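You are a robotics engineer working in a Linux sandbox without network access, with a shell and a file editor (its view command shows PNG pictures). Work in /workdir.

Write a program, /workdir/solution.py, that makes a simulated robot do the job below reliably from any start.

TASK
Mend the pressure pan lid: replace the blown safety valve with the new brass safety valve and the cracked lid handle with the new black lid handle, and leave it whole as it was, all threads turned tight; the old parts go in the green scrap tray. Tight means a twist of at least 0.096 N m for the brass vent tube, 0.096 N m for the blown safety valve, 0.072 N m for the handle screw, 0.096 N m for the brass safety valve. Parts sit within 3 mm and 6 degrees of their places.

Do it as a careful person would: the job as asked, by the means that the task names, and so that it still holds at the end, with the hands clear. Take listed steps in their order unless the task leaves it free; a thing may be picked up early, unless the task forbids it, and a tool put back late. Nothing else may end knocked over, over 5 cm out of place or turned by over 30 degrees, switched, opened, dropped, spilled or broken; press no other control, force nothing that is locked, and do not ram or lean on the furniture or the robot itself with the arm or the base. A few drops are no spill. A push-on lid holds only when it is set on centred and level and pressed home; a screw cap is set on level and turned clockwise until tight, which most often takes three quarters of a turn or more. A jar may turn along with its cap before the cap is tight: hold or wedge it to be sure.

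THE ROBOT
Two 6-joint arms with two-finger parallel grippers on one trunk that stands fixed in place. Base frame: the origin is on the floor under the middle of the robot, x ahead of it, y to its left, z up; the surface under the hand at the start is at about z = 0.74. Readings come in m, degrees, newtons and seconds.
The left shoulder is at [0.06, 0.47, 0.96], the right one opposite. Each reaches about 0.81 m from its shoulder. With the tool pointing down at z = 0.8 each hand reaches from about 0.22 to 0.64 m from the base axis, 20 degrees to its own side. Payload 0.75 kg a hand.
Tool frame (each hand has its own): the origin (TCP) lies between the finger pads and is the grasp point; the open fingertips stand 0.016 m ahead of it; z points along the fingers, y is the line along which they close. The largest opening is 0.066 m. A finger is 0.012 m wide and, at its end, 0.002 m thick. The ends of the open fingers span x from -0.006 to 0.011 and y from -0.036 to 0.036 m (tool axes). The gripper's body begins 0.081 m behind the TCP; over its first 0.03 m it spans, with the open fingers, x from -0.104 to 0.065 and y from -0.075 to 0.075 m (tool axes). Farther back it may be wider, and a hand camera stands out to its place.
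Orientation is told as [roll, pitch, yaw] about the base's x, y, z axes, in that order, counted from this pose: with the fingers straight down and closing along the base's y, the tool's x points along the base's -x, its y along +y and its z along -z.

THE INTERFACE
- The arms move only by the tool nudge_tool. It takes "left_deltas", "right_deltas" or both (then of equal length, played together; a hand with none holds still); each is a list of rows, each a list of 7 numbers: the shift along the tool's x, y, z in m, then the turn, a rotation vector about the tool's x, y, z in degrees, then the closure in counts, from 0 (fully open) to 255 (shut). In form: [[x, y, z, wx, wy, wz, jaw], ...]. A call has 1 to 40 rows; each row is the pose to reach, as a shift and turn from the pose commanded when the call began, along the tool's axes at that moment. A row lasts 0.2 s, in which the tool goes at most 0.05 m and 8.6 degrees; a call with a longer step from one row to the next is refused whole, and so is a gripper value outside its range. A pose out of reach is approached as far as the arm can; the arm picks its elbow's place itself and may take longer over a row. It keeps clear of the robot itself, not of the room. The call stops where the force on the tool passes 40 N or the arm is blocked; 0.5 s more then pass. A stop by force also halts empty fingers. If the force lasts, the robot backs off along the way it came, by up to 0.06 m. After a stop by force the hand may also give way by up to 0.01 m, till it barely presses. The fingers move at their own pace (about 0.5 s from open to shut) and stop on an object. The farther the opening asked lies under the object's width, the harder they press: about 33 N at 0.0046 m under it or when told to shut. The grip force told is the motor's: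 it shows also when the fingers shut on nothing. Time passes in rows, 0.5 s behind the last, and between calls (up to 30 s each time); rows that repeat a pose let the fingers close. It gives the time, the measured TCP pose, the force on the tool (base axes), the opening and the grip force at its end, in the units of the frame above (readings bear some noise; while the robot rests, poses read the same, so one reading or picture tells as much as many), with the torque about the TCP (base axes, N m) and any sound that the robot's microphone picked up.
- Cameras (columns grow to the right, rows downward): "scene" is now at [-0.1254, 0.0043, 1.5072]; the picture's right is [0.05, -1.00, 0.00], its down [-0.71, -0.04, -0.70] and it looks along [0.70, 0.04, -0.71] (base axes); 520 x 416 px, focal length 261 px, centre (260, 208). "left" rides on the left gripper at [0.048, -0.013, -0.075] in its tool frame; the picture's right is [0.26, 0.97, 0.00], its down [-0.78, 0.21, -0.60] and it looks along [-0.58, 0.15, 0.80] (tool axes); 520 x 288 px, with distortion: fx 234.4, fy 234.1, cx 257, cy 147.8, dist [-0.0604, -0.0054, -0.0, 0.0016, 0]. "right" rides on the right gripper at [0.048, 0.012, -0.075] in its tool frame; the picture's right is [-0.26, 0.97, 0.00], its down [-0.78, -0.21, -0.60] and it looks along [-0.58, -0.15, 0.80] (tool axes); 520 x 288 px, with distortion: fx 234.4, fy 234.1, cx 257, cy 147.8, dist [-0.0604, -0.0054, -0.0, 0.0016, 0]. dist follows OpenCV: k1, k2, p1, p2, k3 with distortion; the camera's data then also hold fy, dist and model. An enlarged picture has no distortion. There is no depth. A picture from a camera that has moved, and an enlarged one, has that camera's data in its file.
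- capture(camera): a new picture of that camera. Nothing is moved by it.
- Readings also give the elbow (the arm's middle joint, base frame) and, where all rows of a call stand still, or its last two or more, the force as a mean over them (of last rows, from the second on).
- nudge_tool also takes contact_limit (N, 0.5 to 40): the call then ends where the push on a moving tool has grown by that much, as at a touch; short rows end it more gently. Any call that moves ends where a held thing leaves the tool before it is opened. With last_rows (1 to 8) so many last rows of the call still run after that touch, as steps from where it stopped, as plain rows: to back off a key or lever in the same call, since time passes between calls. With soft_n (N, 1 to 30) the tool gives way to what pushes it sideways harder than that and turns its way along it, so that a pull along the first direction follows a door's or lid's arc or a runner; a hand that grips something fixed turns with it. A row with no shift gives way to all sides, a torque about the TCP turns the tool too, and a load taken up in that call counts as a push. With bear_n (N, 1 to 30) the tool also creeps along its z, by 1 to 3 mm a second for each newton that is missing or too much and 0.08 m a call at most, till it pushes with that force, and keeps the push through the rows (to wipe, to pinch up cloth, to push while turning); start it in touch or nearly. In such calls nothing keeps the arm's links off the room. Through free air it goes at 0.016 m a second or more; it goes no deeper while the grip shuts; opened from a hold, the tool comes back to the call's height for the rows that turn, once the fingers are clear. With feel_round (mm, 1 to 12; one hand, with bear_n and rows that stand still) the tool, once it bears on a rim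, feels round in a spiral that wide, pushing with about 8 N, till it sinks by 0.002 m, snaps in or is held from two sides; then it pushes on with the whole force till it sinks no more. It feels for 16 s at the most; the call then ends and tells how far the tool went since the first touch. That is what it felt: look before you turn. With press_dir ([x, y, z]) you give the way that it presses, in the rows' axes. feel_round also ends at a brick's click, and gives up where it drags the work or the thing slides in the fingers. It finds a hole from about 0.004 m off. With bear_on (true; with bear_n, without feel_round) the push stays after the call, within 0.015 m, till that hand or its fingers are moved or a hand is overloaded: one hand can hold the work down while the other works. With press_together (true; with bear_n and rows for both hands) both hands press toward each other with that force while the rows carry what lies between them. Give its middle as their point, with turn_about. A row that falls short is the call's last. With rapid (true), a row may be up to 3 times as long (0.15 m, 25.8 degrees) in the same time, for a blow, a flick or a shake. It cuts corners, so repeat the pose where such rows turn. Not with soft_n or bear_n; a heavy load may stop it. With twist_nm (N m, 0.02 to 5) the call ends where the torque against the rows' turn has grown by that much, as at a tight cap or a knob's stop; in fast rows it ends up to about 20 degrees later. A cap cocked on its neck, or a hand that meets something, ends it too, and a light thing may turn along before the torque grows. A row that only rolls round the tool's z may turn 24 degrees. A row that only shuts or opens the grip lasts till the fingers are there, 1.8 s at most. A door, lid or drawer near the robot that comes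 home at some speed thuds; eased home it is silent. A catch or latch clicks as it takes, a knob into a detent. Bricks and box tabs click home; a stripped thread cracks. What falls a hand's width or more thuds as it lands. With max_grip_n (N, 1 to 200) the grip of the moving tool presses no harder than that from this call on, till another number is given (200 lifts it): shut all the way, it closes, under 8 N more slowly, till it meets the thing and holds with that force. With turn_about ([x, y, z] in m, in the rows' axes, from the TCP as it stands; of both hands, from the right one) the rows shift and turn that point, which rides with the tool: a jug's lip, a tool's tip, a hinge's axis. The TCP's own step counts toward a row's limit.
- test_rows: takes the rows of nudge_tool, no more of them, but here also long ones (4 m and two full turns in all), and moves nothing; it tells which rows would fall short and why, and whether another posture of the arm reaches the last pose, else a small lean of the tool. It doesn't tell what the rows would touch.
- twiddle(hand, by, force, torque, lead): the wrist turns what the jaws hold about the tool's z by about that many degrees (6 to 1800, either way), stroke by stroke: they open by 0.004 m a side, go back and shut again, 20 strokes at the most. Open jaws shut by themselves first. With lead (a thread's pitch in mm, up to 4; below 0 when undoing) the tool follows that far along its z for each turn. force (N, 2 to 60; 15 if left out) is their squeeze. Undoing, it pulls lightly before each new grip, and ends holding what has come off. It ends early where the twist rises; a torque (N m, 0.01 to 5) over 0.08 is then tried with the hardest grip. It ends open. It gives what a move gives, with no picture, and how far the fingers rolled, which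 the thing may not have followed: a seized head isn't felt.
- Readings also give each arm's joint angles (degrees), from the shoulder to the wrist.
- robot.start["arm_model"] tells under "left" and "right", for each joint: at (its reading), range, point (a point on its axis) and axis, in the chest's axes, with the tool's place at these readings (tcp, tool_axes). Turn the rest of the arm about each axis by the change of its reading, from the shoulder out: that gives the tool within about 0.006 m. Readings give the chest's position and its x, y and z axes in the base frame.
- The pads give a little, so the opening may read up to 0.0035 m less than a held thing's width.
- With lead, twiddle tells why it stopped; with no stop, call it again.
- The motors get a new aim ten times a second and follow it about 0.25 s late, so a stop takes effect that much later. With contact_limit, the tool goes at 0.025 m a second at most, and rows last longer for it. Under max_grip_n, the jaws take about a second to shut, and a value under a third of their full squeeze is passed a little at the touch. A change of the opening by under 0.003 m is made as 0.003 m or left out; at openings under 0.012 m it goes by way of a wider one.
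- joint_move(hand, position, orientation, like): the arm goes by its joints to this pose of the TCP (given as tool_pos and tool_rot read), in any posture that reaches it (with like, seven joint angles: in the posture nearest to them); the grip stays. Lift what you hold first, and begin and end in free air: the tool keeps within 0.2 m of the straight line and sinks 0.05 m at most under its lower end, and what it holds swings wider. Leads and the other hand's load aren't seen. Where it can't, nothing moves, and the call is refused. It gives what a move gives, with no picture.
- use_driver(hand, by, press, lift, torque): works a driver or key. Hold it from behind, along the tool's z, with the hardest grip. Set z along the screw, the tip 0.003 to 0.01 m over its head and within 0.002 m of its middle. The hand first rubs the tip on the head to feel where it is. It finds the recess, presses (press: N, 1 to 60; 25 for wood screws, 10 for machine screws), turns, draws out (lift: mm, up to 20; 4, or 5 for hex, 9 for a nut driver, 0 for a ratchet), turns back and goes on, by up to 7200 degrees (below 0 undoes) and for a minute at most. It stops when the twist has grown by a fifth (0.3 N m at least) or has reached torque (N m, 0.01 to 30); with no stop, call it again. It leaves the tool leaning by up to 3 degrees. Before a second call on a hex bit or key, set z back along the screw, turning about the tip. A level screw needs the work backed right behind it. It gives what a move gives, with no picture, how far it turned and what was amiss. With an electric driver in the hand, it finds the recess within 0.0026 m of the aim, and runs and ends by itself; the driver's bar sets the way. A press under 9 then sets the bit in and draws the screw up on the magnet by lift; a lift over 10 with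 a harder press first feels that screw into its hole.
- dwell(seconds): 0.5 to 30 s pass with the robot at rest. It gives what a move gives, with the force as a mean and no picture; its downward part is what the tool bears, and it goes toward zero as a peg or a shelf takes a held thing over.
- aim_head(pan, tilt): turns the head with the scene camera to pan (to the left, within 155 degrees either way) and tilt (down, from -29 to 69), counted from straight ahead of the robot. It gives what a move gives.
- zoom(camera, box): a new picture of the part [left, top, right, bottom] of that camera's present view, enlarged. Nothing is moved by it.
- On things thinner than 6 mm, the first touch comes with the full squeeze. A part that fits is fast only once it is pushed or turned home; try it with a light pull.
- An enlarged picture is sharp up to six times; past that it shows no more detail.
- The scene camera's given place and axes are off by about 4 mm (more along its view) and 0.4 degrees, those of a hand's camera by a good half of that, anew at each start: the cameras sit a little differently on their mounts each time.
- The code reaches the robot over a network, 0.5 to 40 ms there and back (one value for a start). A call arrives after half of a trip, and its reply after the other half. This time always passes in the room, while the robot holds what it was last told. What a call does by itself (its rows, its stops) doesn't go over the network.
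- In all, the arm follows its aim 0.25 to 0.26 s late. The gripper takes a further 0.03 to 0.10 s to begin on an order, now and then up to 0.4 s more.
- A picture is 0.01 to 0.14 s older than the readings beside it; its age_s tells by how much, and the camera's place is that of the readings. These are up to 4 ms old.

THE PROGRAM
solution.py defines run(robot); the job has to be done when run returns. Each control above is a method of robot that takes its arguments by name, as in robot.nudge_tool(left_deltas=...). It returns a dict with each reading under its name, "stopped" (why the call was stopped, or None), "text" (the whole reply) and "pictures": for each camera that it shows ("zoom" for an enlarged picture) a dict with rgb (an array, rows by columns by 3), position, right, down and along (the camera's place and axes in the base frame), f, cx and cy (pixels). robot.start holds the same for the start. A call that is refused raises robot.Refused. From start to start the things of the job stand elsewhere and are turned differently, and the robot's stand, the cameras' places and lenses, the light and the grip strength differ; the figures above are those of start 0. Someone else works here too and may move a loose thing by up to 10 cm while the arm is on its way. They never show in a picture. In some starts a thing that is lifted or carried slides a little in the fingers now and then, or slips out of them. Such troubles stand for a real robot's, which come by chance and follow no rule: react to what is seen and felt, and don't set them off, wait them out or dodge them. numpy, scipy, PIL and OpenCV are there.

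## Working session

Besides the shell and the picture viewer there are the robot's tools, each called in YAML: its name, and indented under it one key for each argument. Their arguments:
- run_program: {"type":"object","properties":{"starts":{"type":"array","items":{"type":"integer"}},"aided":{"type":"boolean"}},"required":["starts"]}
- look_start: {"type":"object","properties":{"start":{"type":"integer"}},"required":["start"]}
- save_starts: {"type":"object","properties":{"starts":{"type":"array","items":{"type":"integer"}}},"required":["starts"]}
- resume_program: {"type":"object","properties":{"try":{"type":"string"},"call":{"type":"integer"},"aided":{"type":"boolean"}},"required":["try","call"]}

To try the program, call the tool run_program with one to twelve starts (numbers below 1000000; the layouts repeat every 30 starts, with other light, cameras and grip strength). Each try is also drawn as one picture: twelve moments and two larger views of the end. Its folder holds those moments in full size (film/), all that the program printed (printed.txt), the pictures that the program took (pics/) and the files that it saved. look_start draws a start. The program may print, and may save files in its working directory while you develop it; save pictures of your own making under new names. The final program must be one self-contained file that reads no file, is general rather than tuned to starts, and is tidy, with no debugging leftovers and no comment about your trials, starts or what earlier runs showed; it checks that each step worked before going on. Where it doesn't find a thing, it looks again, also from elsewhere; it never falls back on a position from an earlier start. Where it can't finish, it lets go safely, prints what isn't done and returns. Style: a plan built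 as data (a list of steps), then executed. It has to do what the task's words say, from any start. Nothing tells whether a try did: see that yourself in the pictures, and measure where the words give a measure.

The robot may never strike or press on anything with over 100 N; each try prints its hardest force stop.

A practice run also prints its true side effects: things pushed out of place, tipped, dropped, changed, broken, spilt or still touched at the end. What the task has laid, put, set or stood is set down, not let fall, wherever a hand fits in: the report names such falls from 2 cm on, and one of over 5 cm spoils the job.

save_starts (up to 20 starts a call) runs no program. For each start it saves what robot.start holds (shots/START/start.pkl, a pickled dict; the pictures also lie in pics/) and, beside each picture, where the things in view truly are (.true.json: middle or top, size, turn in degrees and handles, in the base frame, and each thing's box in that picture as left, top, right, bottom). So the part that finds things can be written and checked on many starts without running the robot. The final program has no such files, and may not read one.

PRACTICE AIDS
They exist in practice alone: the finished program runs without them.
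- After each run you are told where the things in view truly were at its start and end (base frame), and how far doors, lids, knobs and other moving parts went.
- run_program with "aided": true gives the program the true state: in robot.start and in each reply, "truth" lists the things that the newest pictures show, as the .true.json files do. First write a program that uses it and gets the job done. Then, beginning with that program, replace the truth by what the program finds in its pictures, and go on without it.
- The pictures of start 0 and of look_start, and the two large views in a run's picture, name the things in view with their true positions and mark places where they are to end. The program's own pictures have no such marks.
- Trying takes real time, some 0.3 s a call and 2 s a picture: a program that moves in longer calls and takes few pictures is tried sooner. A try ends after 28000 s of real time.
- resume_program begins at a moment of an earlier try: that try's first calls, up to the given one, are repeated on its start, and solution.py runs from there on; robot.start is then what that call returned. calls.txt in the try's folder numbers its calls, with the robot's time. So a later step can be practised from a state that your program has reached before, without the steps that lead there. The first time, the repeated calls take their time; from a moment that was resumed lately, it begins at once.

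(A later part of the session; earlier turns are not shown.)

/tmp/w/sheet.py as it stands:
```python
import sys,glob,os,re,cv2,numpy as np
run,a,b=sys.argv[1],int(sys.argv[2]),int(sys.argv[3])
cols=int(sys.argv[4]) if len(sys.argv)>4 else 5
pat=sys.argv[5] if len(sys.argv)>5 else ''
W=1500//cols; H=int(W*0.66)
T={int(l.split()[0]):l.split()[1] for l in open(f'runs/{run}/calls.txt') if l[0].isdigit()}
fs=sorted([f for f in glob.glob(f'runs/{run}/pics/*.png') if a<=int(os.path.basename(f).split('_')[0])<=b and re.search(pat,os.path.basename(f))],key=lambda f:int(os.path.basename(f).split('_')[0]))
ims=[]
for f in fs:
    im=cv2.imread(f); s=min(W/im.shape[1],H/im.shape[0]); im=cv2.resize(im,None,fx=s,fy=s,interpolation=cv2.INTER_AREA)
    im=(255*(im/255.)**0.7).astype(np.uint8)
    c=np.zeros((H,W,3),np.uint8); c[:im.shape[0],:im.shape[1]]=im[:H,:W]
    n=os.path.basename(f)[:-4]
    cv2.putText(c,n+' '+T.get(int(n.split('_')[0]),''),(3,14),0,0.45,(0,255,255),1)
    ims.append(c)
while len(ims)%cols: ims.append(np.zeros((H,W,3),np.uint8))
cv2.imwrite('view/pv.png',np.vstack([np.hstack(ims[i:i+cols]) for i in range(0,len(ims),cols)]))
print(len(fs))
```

View /workdir/view/pv.png

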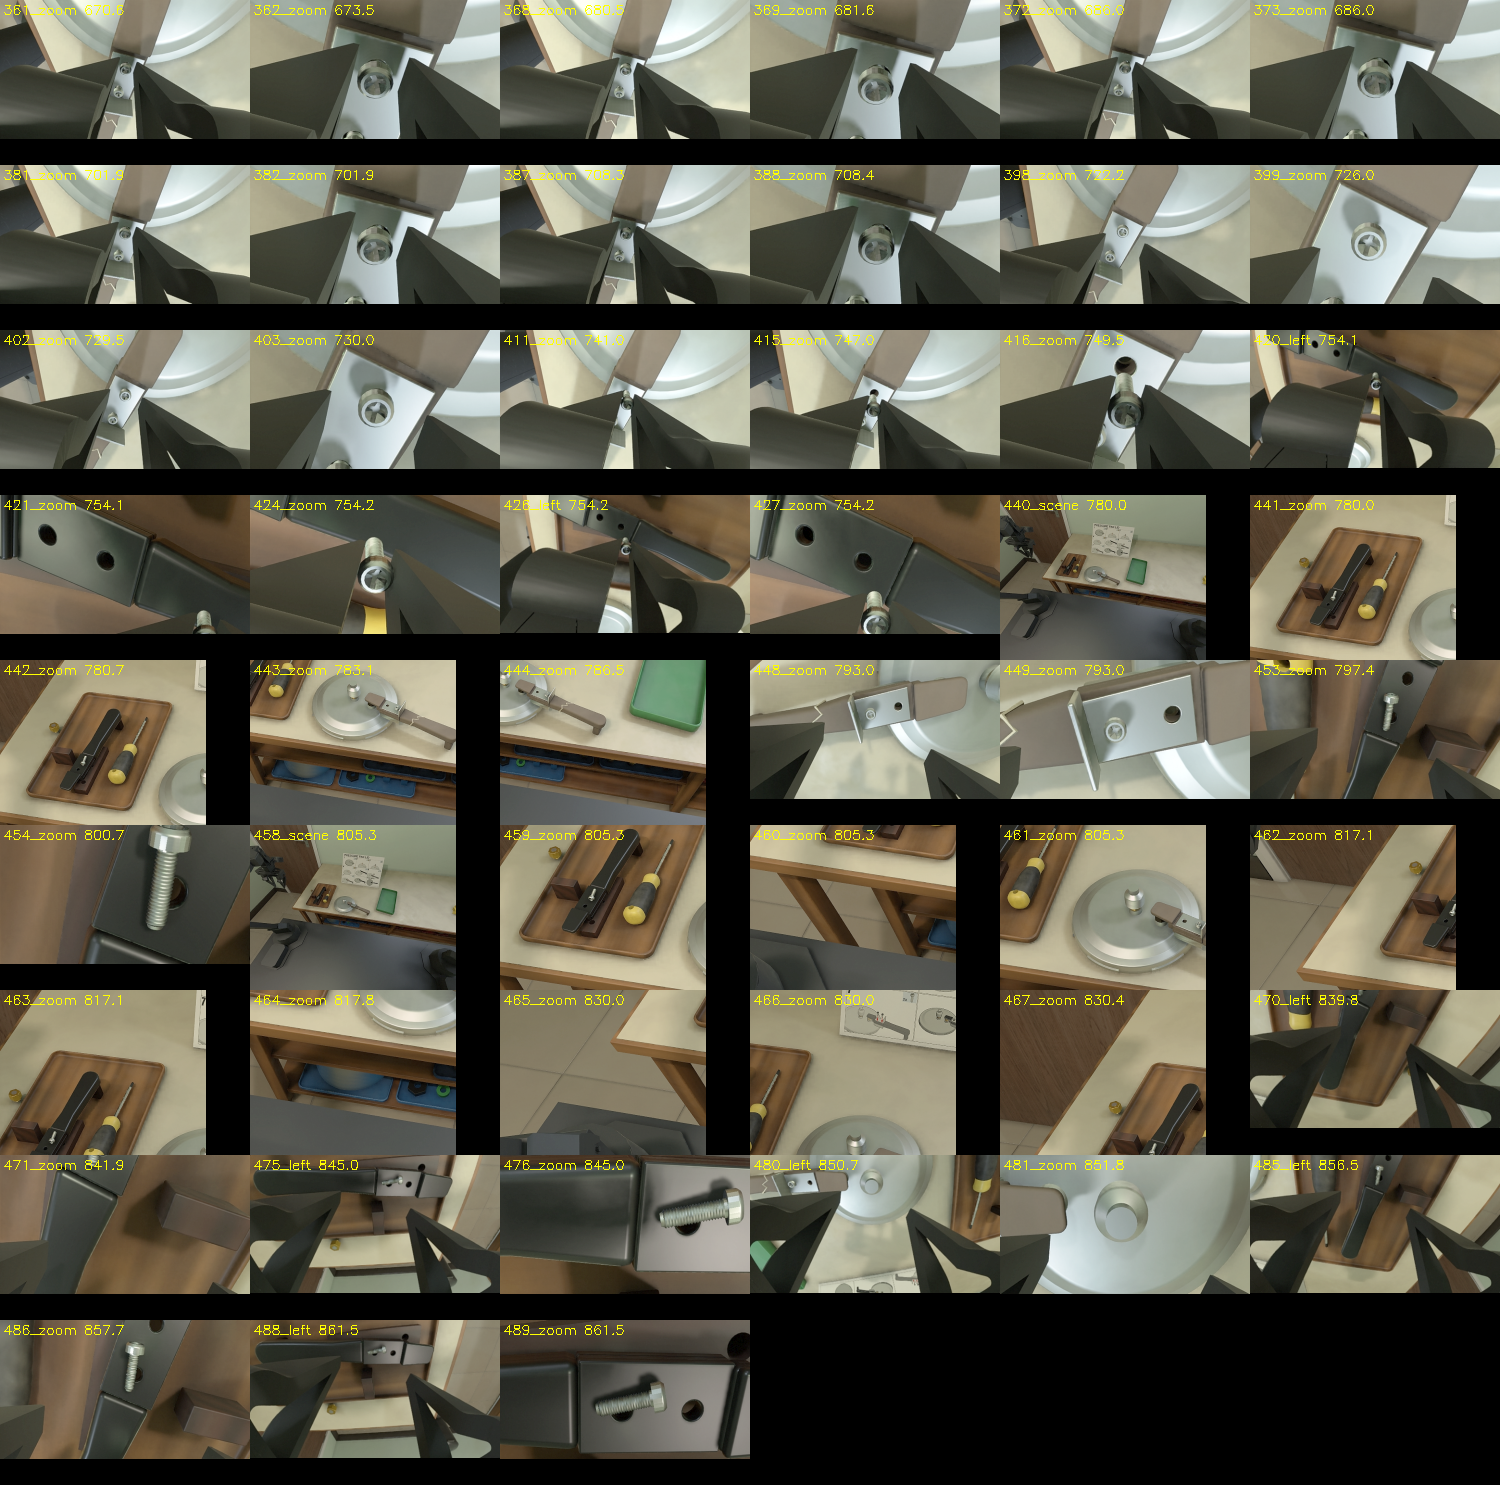

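```bash
cd /workdir && python3 /tmp/w/sheet.py 042_start23 497 720 8 && cp view/pv.png view/pv1.png; ls runs/042_start108/pics/*scene.png | sed 's/.*\///;s/.png//' | sort -n | tr '\n' ' '; cat src/65_find.py
```

```text
95
000_scene 018_scene 021_scene 024_scene 027_scene 035_scene 489_scene 573_scene 1408_scene 1428_scene 1555_scene 1761_scene 1825_scene 1940_scene 2099_scene 

# ---------------------------------------------------------------- finding things

Trial = namedtuple("Trial", "score place tilt")
NOTHING = Trial(0.0, None, None)
HEAD_POSES = ((10, 52), (32, 47), (-18, 56))
FLAT_ON_TABLE = doubts((10 * MM, 10 * MM, 5 * MM), (0.3, 0.3, 4))


def likeness(view, thing, place, others=()):
    """How much what a picture shows at a place is like a part: by its colour, and by those of its edges
    that aren't edges of the other things."""
    outline, body = Outline(view, thing.kind.model, place, others), carry(place, thing.kind.body)
    shown = view.inside(view.project(body), 1) & ~hidden(view.eye, body, [other[:2] for other in others], 0.0)
    if len(outline.points) < 8 or not shown.any():
        return 0.0
    colour = tinted(view.read(view.smooth, view.project(body[None, shown])), thing.tint).mean()
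    (pixels, along, _), weights = outline.in_picture(place), outline.weights.copy()
    covers = [*others[:1], *((model, where, -0.5 * MM) for model, where, _ in others[1:])]
    for model, where, margin in others[1:]:
        theirs, tangents, _ = Outline(view, model, where, covers, spacing=2.0, most=2000).in_picture(where)
        near = np.linalg.norm(pixels[:, None] - theirs, axis=2) < 1.5 + 1.2 * margin * view.scale(body[0])
        weights[(near & (np.abs(along @ tangents.T) > 0.9)).any(1)] = 0.0
    ways = np.eye(4)[np.round(np.arctan2(along[:, 1], along[:, 0]) * 4 / np.pi).astype(int) % 4]
    whole = outline.weights @ ways + 1e-9
    edges = np.average((outline.evidence(place) * weights) @ ways / np.maximum(weights @ ways, 0.7 * whole),
                       weights=np.minimum(whole, 0.12 * whole.sum()))
    return edges * min(colour / 0.45, 1.0) * min(shown.mean() / 0.42, 1.0)


class Finder(Bench):
    """Finds the trays and the lid with the head camera, and loose parts with any camera."""

    def overview(self, pan, tilt):
        for arm in self.arms:
            self.park(arm)
        self.link.call("aim_head", pan=pan, tilt=tilt)
        return View(self.link.picture("scene"))

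    def locate(self, base):
        """Find a tray or the lid: roughly in the whole picture, then in enlarged ones."""
        about, fits = np.array([0.0, 0.0, 0.02]), []
        base.lost = True
        for head in HEAD_POSES:
            wide, model = self.overview(*head), self.whole(base)[1]
            top, guesses = wide.from_above(np.array([0.48, 0.12, TABLE]) + about, 0.75, 3 * MM), []
            for y in (-0.22, 0.12, 0.46):
                trials = [flat(0.48, y, TABLE, yaw) for yaw in range(0, 180 if base is self.scrap else 360, 5)]
                guesses += seek(top, model, trials, 0.2, about, grain=6 * MM, keep=2, level=True)
            others = [other for other in self.known() if other in self.bases]
            for _, place in sorted(guesses, key=lambda guess: -guess[0]):
                if all(gap(place, other.place)[0] > 0.1 for other in others):
                    view = View(self.link.enlarged("scene", wide, carry(place, base.kind.middle), 0.36))
                    fits.append(find([view], model, place, FLAT_ON_TABLE, about, []))
                    if fits[-1].score > 0.65:
                        break
            best = max(fits, key=score_of, default=Fit(None))
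            if best.score > (FAIR if head == HEAD_POSES[-1] else GOOD):
                base.seat, base.lost, base.viewer = flat(*best.place[:2, 3], TABLE, yaw_of(best.place)), False, None
                return
        raise Trouble(f"the {base.name} is nowhere to be seen")

    def map_table(self):
        """Find the table's near and left edge: the first long straight ones beyond the things. Behind them and
        to their right, only a little more room is counted on."""
        view = self.overview(*HEAD_POSES[0])
        corners = np.vstack([carry(base.place, base.kind.points) for base in self.bases]) * (1, 1, 0) + TABLE * UP
        low, high = corners.min(0), corners.max(0)
        edges = [(1, 0, -high[0] - 0.03), (0, -1, low[1] - 0.1)]
        for bearing, corner, span in ((180, low, low[1] - high[1]),
                                      (90, (low[0], high[1], TABLE), low[0] - high[0] - 0.25)):
            normals = np.array([turn((0, 0, bearing + angle))[:, 0] for angle in np.arange(-5, 5.1, 0.5)])
            starts = corner + np.arange(-0.03, 0.25, 0.003)[:, None] * turn((0, 0, bearing))[:, 0]
            lines = (np.cross(UP, normals)[:, None] * np.linspace(0, span, 50)[:, None]).reshape(-1, 3)
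            colour = view.read(view.smooth, view.project(starts[:, None] + lines))
            tone = tone_of(colour).reshape(len(starts), len(normals), -1, 3)
            contrast = np.quantile(np.abs(tone[2:] - tone[:-2]).mean(3), 0.15, axis=2)
            first = np.append(np.flatnonzero(contrast.max(1) > 0.08), 12)[0]
            step, angle = np.unravel_index(contrast[:first + 4].argmax(), contrast.shape)
            edges.append((*normals[angle, :2], -normals[angle] @ starts[step + 1]))
        self.edges = np.array(edges)

    def coloured(self, view, thing):
        """Where a picture shows a part's colour on the table, but for the other things of that colour."""
        mask = tinted(view.smooth, thing.tint)
        ground = view.at_height(np.argwhere(mask)[:, ::-1], TABLE)
        others = [(other.kind.model, other.place) for other in self.known(thing) if other.tint is thing.tint]
        mask[mask.copy()] = (self.brink(ground) > -0.01) & ~hidden(view.eye, ground, others, 2 * MM)
        return mask

    def guesses(self, view, thing, postures, middle, half):
        """Where round a point of the table a picture shows something like a part, as scores and points."""
        kind = thing.kind
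        grain = np.clip(kind.size / 24, MM, 5 * MM)
        top = view.from_above(middle + 0.01 * UP, half + kind.size, grain / 1.02)
        trials = [pose(middle + 2 * MM * UP) @ place for place in kind.turned(postures)]
        guesses, mask = [], self.coloured(top, thing)
        for score, place in seek(top, kind.model, trials, half, kind.middle, grain=grain, keep=12, level=True,
                                 apart=min(kind.size / 2, 0.04), patch=(kind.body, mask)):
            point = self.landing(view.eye, carry(place, kind.middle))
            place = pose(point - carry(place, kind.middle)) @ place
            seen = fit([view], kind.model, place, doubts(3 * MM, 12), kind.middle, start=2 * grain)
            guesses.append((score + (seen.score + likeness(view, thing, seen.place)) / 2, point))
        return guesses

    def landing(self, eye, point):
        """Where on a line of sight a thing lies that would have its middle at `point` on the bare table."""
        ray, height = (eye - point) / (eye - point)[2], point[2] - TABLE - 2 * MM
        feet = point - height * UP + ray * np.arange(0.056, -MM, -2 * MM)[:, None]
        inside = np.min([solid.depth(feet) for solid in self.solids()], axis=0) < 0
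        return feet[np.append(inside[1:], True).argmax()] + height * UP

    def perches(self, point, reach):
        """Points over a point of the bare table, one for each height that a thing may lie at near it."""
        spots = point + reach * np.array(list(product((-1, -0.5, 0, 0.5, 1), (-1, -0.5, 0, 0.5, 1), [0])))
        rises, found = np.array([self.landing(spot + UP, spot)[2] - point[2] for spot in spots]), []
        while len(rises) > 3:
            alike = max(np.abs(rises - rises[:, None]) < 9 * MM, key=sum)
            found += [point + np.median(rises[alike]) * UP] if alike.sum() > 2 else []
            rises = rises[~alike]
        return found

    def scans(self, thing, last):
        """Batches of guesses from the head camera and the hand cameras: first round a place, then everywhere."""
        kind = thing.kind
        half, postures = (0.1, [kind.rests, kind.leans]) if kind.thread else (0.1 + kind.size / 4, [kind.rests])
        grid = [last * (1, 1, 0) + (2 * half * x, 2 * half * y, TABLE) for x, y in product(range(-2, 3), range(-5, 6))]
        grid = sorted((p for p in grid if self.brink(p[None])[0] > -0.8 * half), key=lambda p: np.linalg.norm(p - last))
        near = [p for p in grid if np.linalg.norm(p - last) < 3.1 * half]
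        for head, tiles, swept in zip(HEAD_POSES, (near, grid), (near, grid[len(near):])):
            wide = self.overview(*head)
            views = [View(self.link.enlarged("scene", wide, tile, 2.2 * half + kind.size)) for tile in tiles]
            for some in postures:
                yield [guess for view, tile in zip(views, tiles)
                       for guess in self.guesses(view, thing, some, tile, half)]
            for tile in swept:
                arm = self.nearest_arm(tile)
                tool = self.vantage(arm, tile - 0.06 * unit((tile - arm.chain.points[0]) * (1, 1, 0)), 0.2)
                if arm.strain(tool) < np.inf:
                    self.travel(arm, tool, 0.066)
                    yield self.guesses(arm.views(tile, 2.4 * half)[0], thing, sum(postures, []), tile, half)

    def candidates(self, thing):
        """Points to look at closely for a part: the best guesses of each scan, and ever farther round where it was."""
        last, pitch = self.tray.focus if thing.seat is None else thing.focus, 0.04 + thing.kind.size / 6
        steps = sorted(product(range(-3, 4), repeat=2), key=np.linalg.norm) if thing.seat is not None else []
        first = last * (1, 1, 0) + (TABLE + min(4 * MM + thing.kind.size / 8, 0.018)) * UP
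        tiles = (perch for x, y in steps for perch in self.perches(first + pitch * (x * X + y * Y), pitch / 2))
        pool, tried, pull = [], [], 2 if steps else 0.6

        def fresh(point):
            return (self.brink(point[None])[0] > -0.01 - thing.kind.size / 8 and not self.twin_at(thing, point)
                    and all(np.linalg.norm(point - other) > 0.015 for other in tried))

        for count, guesses in enumerate(self.scans(thing, last)):
            pool = sorted(pool + guesses, key=lambda guess: pull * np.linalg.norm(guess[1] - last) - guess[0])
            likely = (point for score, point in pool if score > max(1.02 - 0.1 * count, 0.75))
            for point in chain(islice(filter(fresh, likely), 2), islice(filter(fresh, tiles), 10)):
                tried.append(point)
                yield point

    def identify(self, thing, point):
        """Look from two sides whether a part lies near a point, and how. Resting is likelier than leaning."""
        arm, kind = self.nearest_arm(point), thing.kind
        grain, trials = np.clip(kind.size / 40, 0.5 * MM, 3 * MM), None
        if arm.learnt_at is None:
            self.visit(arm, min(self.bases, key=lambda base: arm.distance(base.focus)))
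        top = max([point[2]] + [perch[2] for perch in self.perches(point * (1, 1, 0) + (TABLE + 0.01) * UP, 0.04)])
        for side in (0, 70):
            height = max(0.06 + kind.size / 3, top + 0.05 - point[2])
            tool = min((self.vantage(arm, point, height, turned) for turned in (side, -side)), key=arm.strain)
            if arm.strain(tool) == np.inf:
                return NOTHING
            self.travel(arm, tool, 0.06)
            if self.under(point):
                self.sight(arm, arm.views(point, 0.2), self.under(point), point)
            views, others = arm.views(point, kind.size + (0.025 if trials else 0.055)), self.hiders(arm, point, thing)
            solids = self.solids(thing, self.things["screwdriver"])

            def trial(method, place, tilt, slack):
                doubt = doubts(slack, (tilt, tilt, 8), place[:3, :3].T)
                seen = method(views, kind.model, place, doubt, kind.middle, others)
                return Trial(seen.score, seen.place, tilt)

            def weighed(one):
                floats = abs(clearance(solids, carry(one.place, kind.points), 0.03))
                score = np.sqrt(one.score * likeness(views[0], thing, one.place, others)) + 0.05 * (one.tilt < 5)
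                return one._replace(score=score - max(floats - 6 * MM, 0.0) / 0.04 - thing.discredit(one.place))

            if trials:
                pairs = [(old, weighed(trial(find, old.place, old.tilt, 3 * MM))) for old in trials if old.score > FAIR]
                trials = [new._replace(score=0.4 * old.score + 0.6 * new.score) for old, new in pairs]
            else:
                trials, patch = [], (kind.body, self.coloured(views[0], thing))
                for postures, tilt in ((kind.rests, 2.5), (kind.leans, 9.0)):
                    fits = []
                    for posture in postures:
                        fan = [pose(point - carry(place, kind.middle)) @ place for place in kind.turned([posture])]
                        peaks = seek(views[0], kind.model, fan, 0.024 + kind.size / 10, kind.middle, others, grain,
                                     level=True, patch=patch)
                        fits += [trial(fit, place, tilt, 6 * MM) for _, place in peaks]
                    trials += sorted((weighed(one) for one in fits if one.score > FAIR), key=score_of)[-3:]
            best = max(trials, key=score_of, default=NOTHING)
            if best.score < 0.5 or self.twin_at(thing, carry(best.place, kind.middle)):
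                return NOTHING
            point = carry(best.place, kind.middle)
        return best

    def under(self, point):
        """The tray or lid that a point lies over, or None."""
        for base in self.known():
            local = carry(inv(base.place), point)
            if base in self.bases and base.kind.model[0].depth(np.array([[*local[:2], 5 * MM]]))[0] < 0:
                return base
        return None

    def twin_at(self, thing, point):
        """Whether another part of the same kind is known to lie at a point."""
        return any(other.kind is thing.kind and np.linalg.norm(carry(other.place, thing.kind.middle) - point) < 0.01
                   for other in self.known(thing))

    def is_at(self, thing, holder, seat):
        """Go and see whether a part is at a seat."""
        thing.holder, thing.seat, thing.lost = holder, seat, False
        arm = self.nearest_arm(thing.focus)
        try:
            views = self.visit(arm, thing)
        except Lost:
            if thing.lost:
                return False
            thing.lost = True
            raise
        others = self.hiders(arm, thing.focus, thing)
        needed = 0.45 + thing.discredit(thing.place)
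        thing.lost = max(likeness(view, thing, thing.place, others) for view in views) < needed
        return not thing.lost

    def search(self, thing):
        """Find a part: first at the seats where it was or was to go, then anywhere. The longer it takes,
        the poorer a likeness will do."""
        last = thing.holder, thing.seat
        near = [(holder, seat) for holder, seat in thing.hints
                if np.linalg.norm(carry(Spot(holder, []).place(seat) - thing.place, thing.kind.middle)[:2]) < 0.06]
        for holder, seat in near:
            if self.is_at(thing, holder, seat):
                return
        (thing.holder, thing.seat), thing.lost, thing.hints, best = last, True, [], NOTHING
        for count, point in enumerate(self.candidates(thing)):
            best = max(best, self.identify(thing, point), key=score_of)
            if best.score > max(0.71 - 0.004 * count, 0.56):
                thing.put(self.under(carry(best.place, thing.kind.middle)), best.place)
                thing.lost, thing.seen, thing.viewer = False, True, None
                return
        raise Trouble(f"the {thing.name} is nowhere to be seen")
```

View /workdir/view/pv1.png

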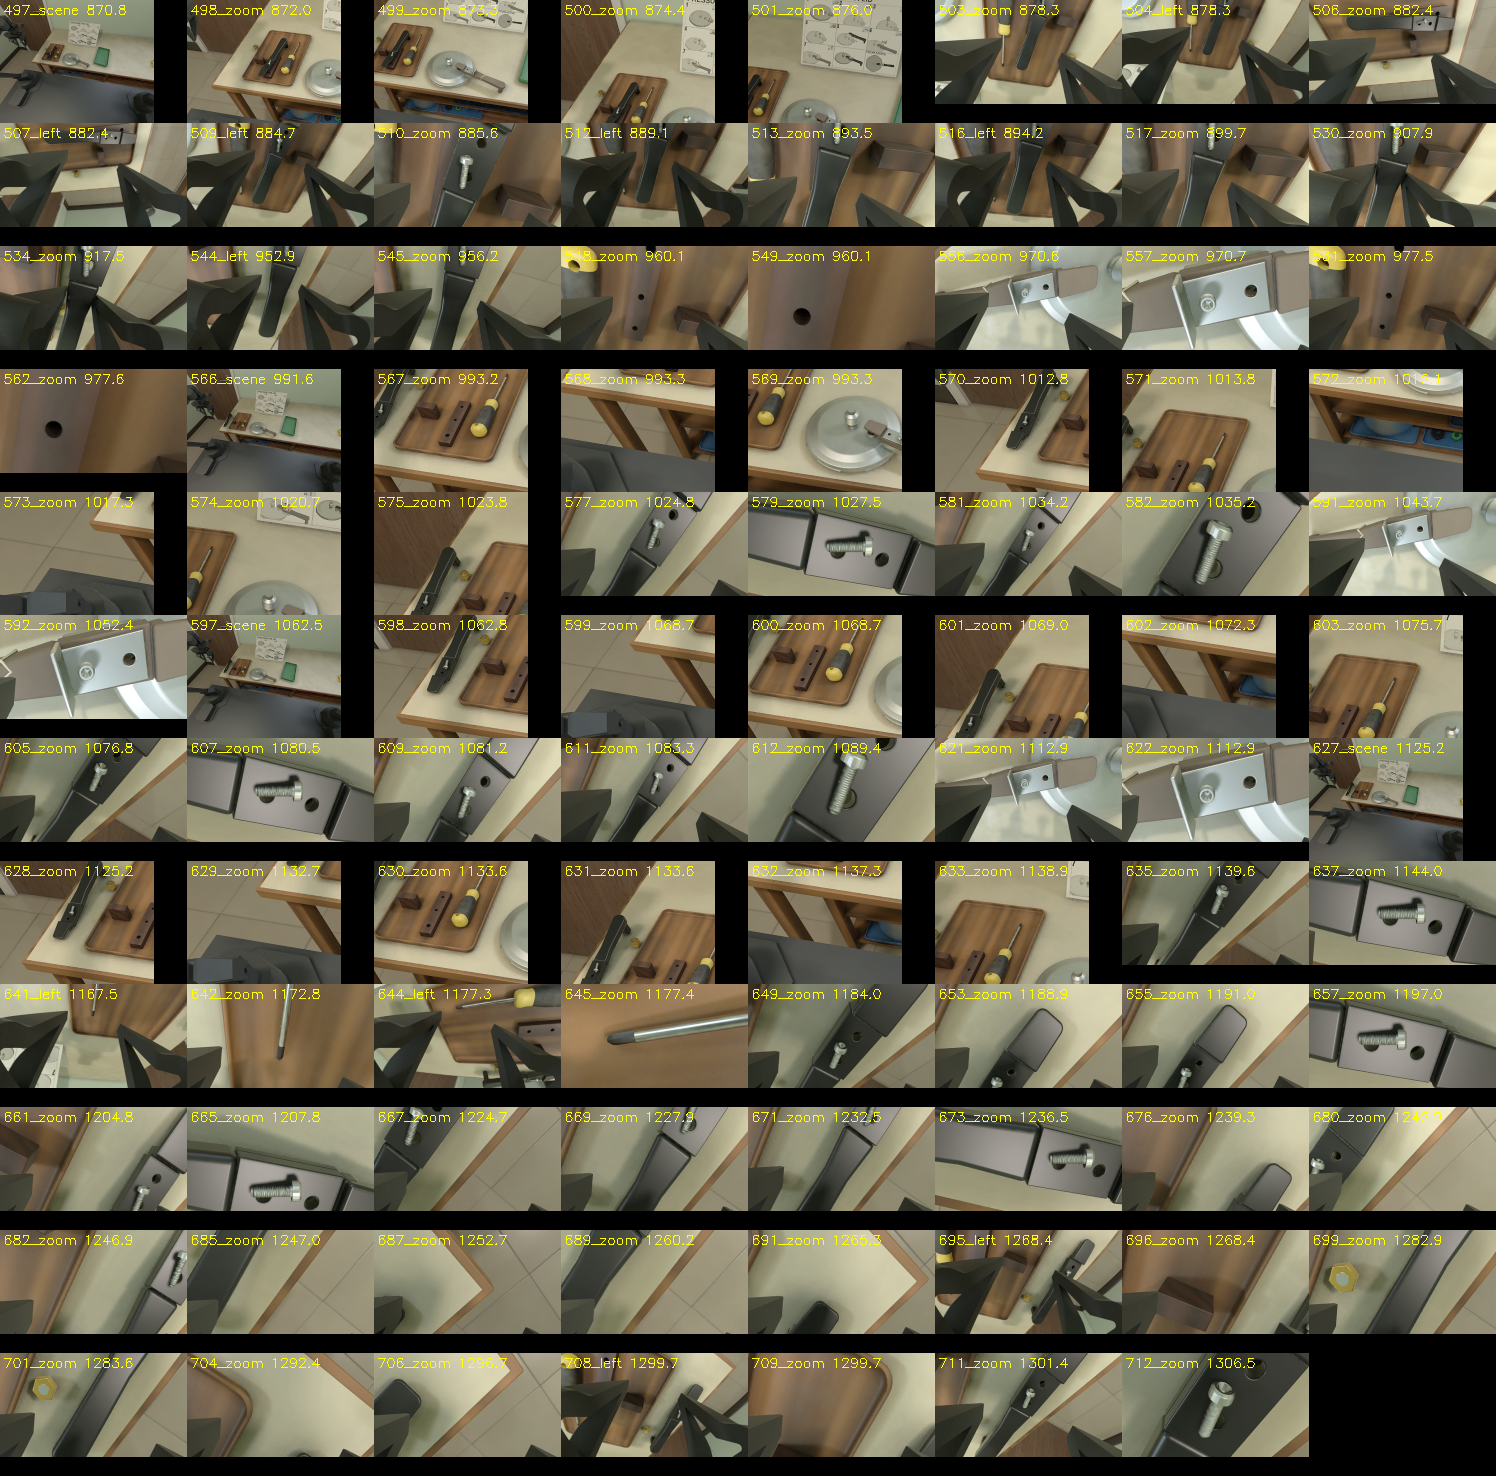

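```bash
cd /workdir && cat src/60_bench.py
```

```text
# ---------------------------------------------------------------- the bench: seeing it and moving over it

STILL, NUDGED, UNSURE, WAY_OFF = (0.7 * MM, 0.4), (2 * MM, 2.0), (9 * MM, 4.0), (22 * MM, 6.0)
IN_HAND = [((1.2 * MM, 0.3 * MM, 1.2 * MM), (1.5, 3, 2)), ((4 * MM, 0.5 * MM, 4 * MM), (4, 14, 8)),
           ((9 * MM, 1 * MM, 9 * MM), (6, 32, 10))]
BY_ITS_HEAD = [((2 * MM, 0.5 * MM, 2 * MM), (8, 8, 1)), IN_HAND[-1]]
PLAY = {HANDLES: ((0.4 * MM, 0.4 * MM, 0.03 * MM), (0.03, 0.03, 1.5)), GUARDS: ((MM, MM, 0.03 * MM), (0.03, 0.03, 3.0))}
AT_REST = [((1.5 * MM, 1.5 * MM, 0.6 * MM), (2, 2, 3)), ((8 * MM, 8 * MM, 1.5 * MM), (5, 5, 14))]


class Bench:
    """The two arms and what they know of the things on the table."""

    def __init__(self, robot):
        self.link = Link(robot)
        self.left, self.right = self.arms = Arm(self.link, "left"), Arm(self.link, "right")
        self.lid, self.tray, self.scrap = self.bases = (
            Thing("lid", LIDS), Thing("repair tray", TRAYS), Thing("scrap tray", SCRAPS))
        things = [*self.bases,
                  Thing("cracked handle", HANDLES, FADED, self.lid, np.eye(4)),
                  Thing("guard", GUARDS, STEEL, self.lid, np.eye(4)),
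                  Thing("inner screw", SCREWS, STEEL, self.lid, INNER.seat, INNER),
                  Thing("outer screw", SCREWS, STEEL, self.lid, OUTER.seat, OUTER),
                  Thing("blown valve", VALVES, SOOTY, self.lid, VENT.seat, VENT, seen=False),
                  Thing("new handle", HANDLES, BLACK, self.tray, shift(-144.4 * MM, 65.9 * MM, 4 * MM)),
                  Thing("screwdriver", DRIVERS, BRASS, self.tray, shift(0, -62.5 * MM, 4 * MM), seen=False),
                  Thing("new valve", VALVES, BRASS, post=VENT)]
        self.things = {thing.name: thing for thing in things}
        self.plates = [self.things["new handle"], self.things["guard"]]
        self.edges, self.home, self.parking = None, None, False

    def other(self, arm):
        return self.right if arm is self.left else self.left

    def nearest_arm(self, point, rather=None):
        return min(self.arms, key=lambda arm: arm.distance(point) - 0.12 * (arm is (rather or self.left)))

    def known(self, *without):
        """The things whose place is known, but for the given ones and what rides on those."""
        def sure(thing):
            return not isinstance(thing, Thing) or (
                thing.seat is not None and not thing.lost and thing not in without and sure(thing.holder))
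        return [thing for thing in self.things.values() if sure(thing)]

    def held(self, arm):
        return next((thing for thing in self.known() if thing.holder is arm), None)

    def solids(self, *without):
        return [part.moved(thing.place) for thing in self.known(*without) if thing.holder not in self.arms
                for part in thing.kind.model if part.blocks]

    def hiders(self, arm, point, *without):
        """What may stand between an arm's camera and a point."""
        near = [thing for thing in self.known()
                if thing not in without and np.linalg.norm(thing.focus - point) < 0.1 + thing.kind.size]
        return [arm.in_view()] + [(thing.kind.model, thing.place, (0.7 if thing.seen else 2) * MM) for thing in near]

    def whole(self, base, without=None):
        """The parts that have been seen to ride on a tray or the lid, and the model of it with them."""
        riders = [thing for thing in self.things.values()
                  if thing.holder is base and thing.seen and not thing.lost and thing is not without]
        return riders, base.kind.model + [part for thing in riders for part in moved(thing.kind.model, thing.seat)]

    # ------------------------------------------------------------ the hand cameras

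    def sight(self, arm, views, base, point, without=None):
        """Correct the place of a tray or the lid, and the arm's joint offsets. Tells whether it was there."""
        things = self.whole(base, without)[0]
        loose = [thing for thing in things if base is self.lid and not thing.post]
        model = base.kind.model + [part for thing in things if thing not in loose
                                   for part in moved(thing.kind.model, thing.seat)]
        riders = [Rider(thing.kind.model, thing.seat, np.eye(4) if self.misfit(thing) < 3.5 * MM else thing.seat,
                        doubts(*PLAY[thing.kind]), thing.kind.foot) for thing in loose]
        strays = [base.stray, UNSURE] if base.viewer is arm else [UNSURE, WAY_OFF]
        seen = arm.sight(views, model, base.place, carry(inv(base.place), point), strays,
                         self.hiders(arm, point, base, *things), riders)
        if seen.score >= FAIR:
            base.seat, base.viewer, base.stray = seen.place, arm, STILL
            for thing, seat in zip(loose, seen.seats):
                thing.seat = seat
        return seen.score >= FAIR or seen.count < 30

    def misfit(self, part, seat=np.eye(4)):
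        """How far the screw holes of the handle or the guard lie from where they are at a seat on the lid."""
        holes = [INNER.seat[:3, 3], OUTER.seat[:3, 3]]
        off = carry(part.seat, holes) - carry(seat, holes)
        seated = part.holder is self.lid and off[:, 2].max() < 2.6 * MM
        return np.linalg.norm(off[:, :2], axis=1).max() if seated else np.inf

    def refit(self, arm, views, thing, slacks):
        """Correct the place of a part. `slacks` say how far it may have shifted and turned: along the tool's
        axes if it is held, else along the table's. Tells whether it was there."""
        axes = thing.place[:3, :3].T @ (arm.place[:3, :3] if thing.holder is arm else np.eye(3))
        seen, _ = find_any(views, thing.kind.model, thing.place, [doubts(*slack, axes) for slack in slacks],
                           thing.kind.focus, self.hiders(arm, thing.focus, thing))
        if seen.score >= PLAIN:
            thing.put(thing.holder, seen.place)
            thing.seen, thing.viewer = True, arm
            self.ground(arm, thing)
        return seen.score >= PLAIN

    def ground(self, arm, thing):
        """A part on the bare table that seems to float or to be sunk in tells how far the arm's shoulder sags."""
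        hold, sag = inv(arm.place) @ thing.place, TABLE - carry(thing.place, thing.kind.points)[:, 2].min()
        if thing.holder is None and abs(sag) < 9 * MM:
            arm.offsets[1] += sag / arm.slopes(carry(hold, thing.kind.middle))[2, 1]
            thing.put(None, arm.place @ hold)

    def examine(self, arm, thing, point=None, slacks=AT_REST):
        """Look at a thing from where the hand is, and at what it lies on."""
        point = thing.focus if point is None else point
        views = arm.views(point, *thing.kind.spans)
        base = thing if thing in self.bases else thing.holder
        if base in self.bases and not self.sight(arm, views, base, point, None if base is thing else thing):
            raise Lost(base)
        if base is None and thing.viewer is not arm:
            slacks = slacks[1:]
        if base is not thing and not self.refit(arm, views[::-1] if base and thing.seen else views, thing, slacks):
            raise Lost(thing)
        return views

    def vantage(self, arm, point, height, side=0.0):
        """A pose from which the hand's camera has a clear view of a point."""
        way = point - arm.chain.points[0]
        facing = pose(point, turn((0, 0, np.degrees(np.arctan2(way[1], way[0])))))
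        upright = spin(side) @ pose(rot=DOWNWARD) @ shift(0, 0, -height - TIP[2])
        poses = [facing @ pose(rot=turn((0, -lean, 0))) @ upright for lean in (0, 12, 24, 36)]
        strains = [arm.strain(tool) + 0.5 * k for k, tool in enumerate(poses)]
        return poses[int(np.argmin(strains))]

    def visit(self, arm, thing):
        if thing.holder is None and thing not in self.bases and arm.learnt_at is None:
            self.visit(arm, min(self.bases, key=lambda base: arm.distance(base.focus)))
        self.travel(arm, self.vantage(arm, thing.focus, 0.06 if arm.learnt_at is not None else 0.09), 0.06)
        return self.examine(arm, thing)

    # ------------------------------------------------------------ moving

    def outline(self, arm, opening=None):
        """Points of the hand and of what it holds, in the tool's frame."""
        thing = self.held(arm)
        if thing:
            return np.vstack([hand_points(arm.opening), carry(thing.seat, thing.kind.points)])
        return np.vstack([hand_points(arm.opening), hand_points(opening or arm.opening)])

    def travel(self, arm, goal, opening=None):
        """Go up, across and down again, no higher than it takes to clear everything."""
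        if self.other(arm).distance(self.other(arm).place[:3, 3]) > 0.3 and not self.parking:
            self.park(self.other(arm))
        end = arm.posture(goal)
        if end is None:
            raise Trouble(f"a place is out of the {arm.side} arm's reach")
        start, points, solids = arm.place, self.outline(arm, opening), self.solids()
        shares = np.linspace(0, 1, 2 + int(max(gap(start, goal)[0] / 0.02, np.abs(end - arm.joints).max() / 6)))
        path = [arm.chain.forward(arm.joints + arm.offsets + share * (end - arm.joints)) for share in shares]
        astray = any(thing.lost for thing in self.things.values())
        margin, level = (14 if self.held(arm) else 45 if astray else 22) * MM, min(start[2, 3], goal[2, 3])
        for share, tool in zip(shares, path):
            tool[2, 3] = max(level, start[2, 3] + share * (goal[2, 3] - start[2, 3]))
            while clearance(solids, carry(tool, points), margin) < margin:
                level = tool[2, 3] = tool[2, 3] + 4 * MM
        for tool in path:
            tool[2, 3] = max(tool[2, 3], level)
        if level > start[2, 3] + 3 * MM:
            arm.move(path[0], pace=0.012)
        arm.move(*path[1:], opening=opening)
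        if level > goal[2, 3] + 3 * MM:
            arm.move(goal, pace=0.012)

    def park(self, arm):
        """Take an arm out of the way and out of the head camera's view."""
        goal = pose(arm.chain.points[0] * (1, 1.17, 0) + (0.22, 0, 1.08), DOWNWARD)
        if gap(arm.place, goal)[0] > 0.04:
            self.parking = True
            try:
                if arm.height() < TABLE + 0.12:
                    arm.move(shift(0, 0, 0.05) @ arm.place, pace=0.012)
                self.travel(arm, goal)
            finally:
                self.parking = False

    # ------------------------------------------------------------ finding room

    def room(self, points, solids):
        """How far points lie, seen from above, from what stands higher than they do."""
        out = np.ones(len(points))
        for solid in solids:
            if solid.points[:, 2].max() > points[0, 2]:
                hull = ConvexHull(solid.points[:, :2]).equations
                out = np.minimum(out, (points[:, :2] @ hull[:, :2].T + hull[:, 2]).max(1))
        return out

    def brink(self, points):
        """How far points lie from the table's edge."""
        return -(points[:, :2] @ self.edges[:, :2].T + self.edges[:, 2]).max(1)

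    def free_seats(self, thing, holder, rest, arms, headings=range(0, 360, 45), margin=0.04, places=1):
        """For each heading the best free seats on a tray's floor or the table, the best first."""
        if holder:
            half, frame = holder.kind.model[0].points.max(0) - 0.025, holder.place @ shift(0, 0, 4 * MM)
        else:
            half, frame = (0.175, 0.6), shift(0.47, 0.15, TABLE)
        grid = np.array(list(product(np.arange(-half[0], half[0], 0.015), np.arange(-half[1], half[1], 0.015), [0])))
        middles, solids = carry(frame, grid), self.solids(thing)
        effort = np.linalg.norm(middles - thing.focus, axis=1) / 0.3
        for arm in arms:
            effort += (np.maximum(np.abs(arm.distance(middles) - 0.4) - 0.09, 0) / 0.05) ** 2
        options = []
        for heading in headings:
            shadow = carry(spin(heading) @ rest, thing.kind.points) * (1, 1, 0)
            shadow = shadow[np.unique((shadow / 0.018).round(), axis=0, return_index=True)[1]] + 2 * MM * UP
            points = carry(frame, (grid[:, None] + shadow).reshape(-1, 3))
            room = self.room(points, solids).reshape(len(grid), -1).min(1)
            brink = self.brink(points).reshape(len(grid), -1).min(1) if holder is None else 1.0
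            cost = (effort + 20 * np.maximum(1 - room / margin, 0) ** 2 + 100 * (room < 0.004)
                    + (np.maximum(0.045 - brink, 0) / 0.005) ** 2)
            for _ in range(places):
                seat = frame @ flat(*grid[cost.argmin()], heading) @ rest
                options.append((cost.min(), inv(holder.place) @ seat if holder else seat))
                cost[np.linalg.norm(grid - grid[cost.argmin()], axis=1) < 0.4 / places] = np.inf
        options.sort(key=lambda option: option[0])
        return [seat for cost, seat in options if cost < options[0][0] + (2 if holder else 16)]
```

```bash
cd /workdir && python3 /tmp/w/sheet.py 042_start108 440 680 8 && cp view/pv.png view/pv1.png; python3 /tmp/w/sheet.py 042_start108 681 1000 10 && cp view/pv.png view/pv2.png
```

```text
92
74
```

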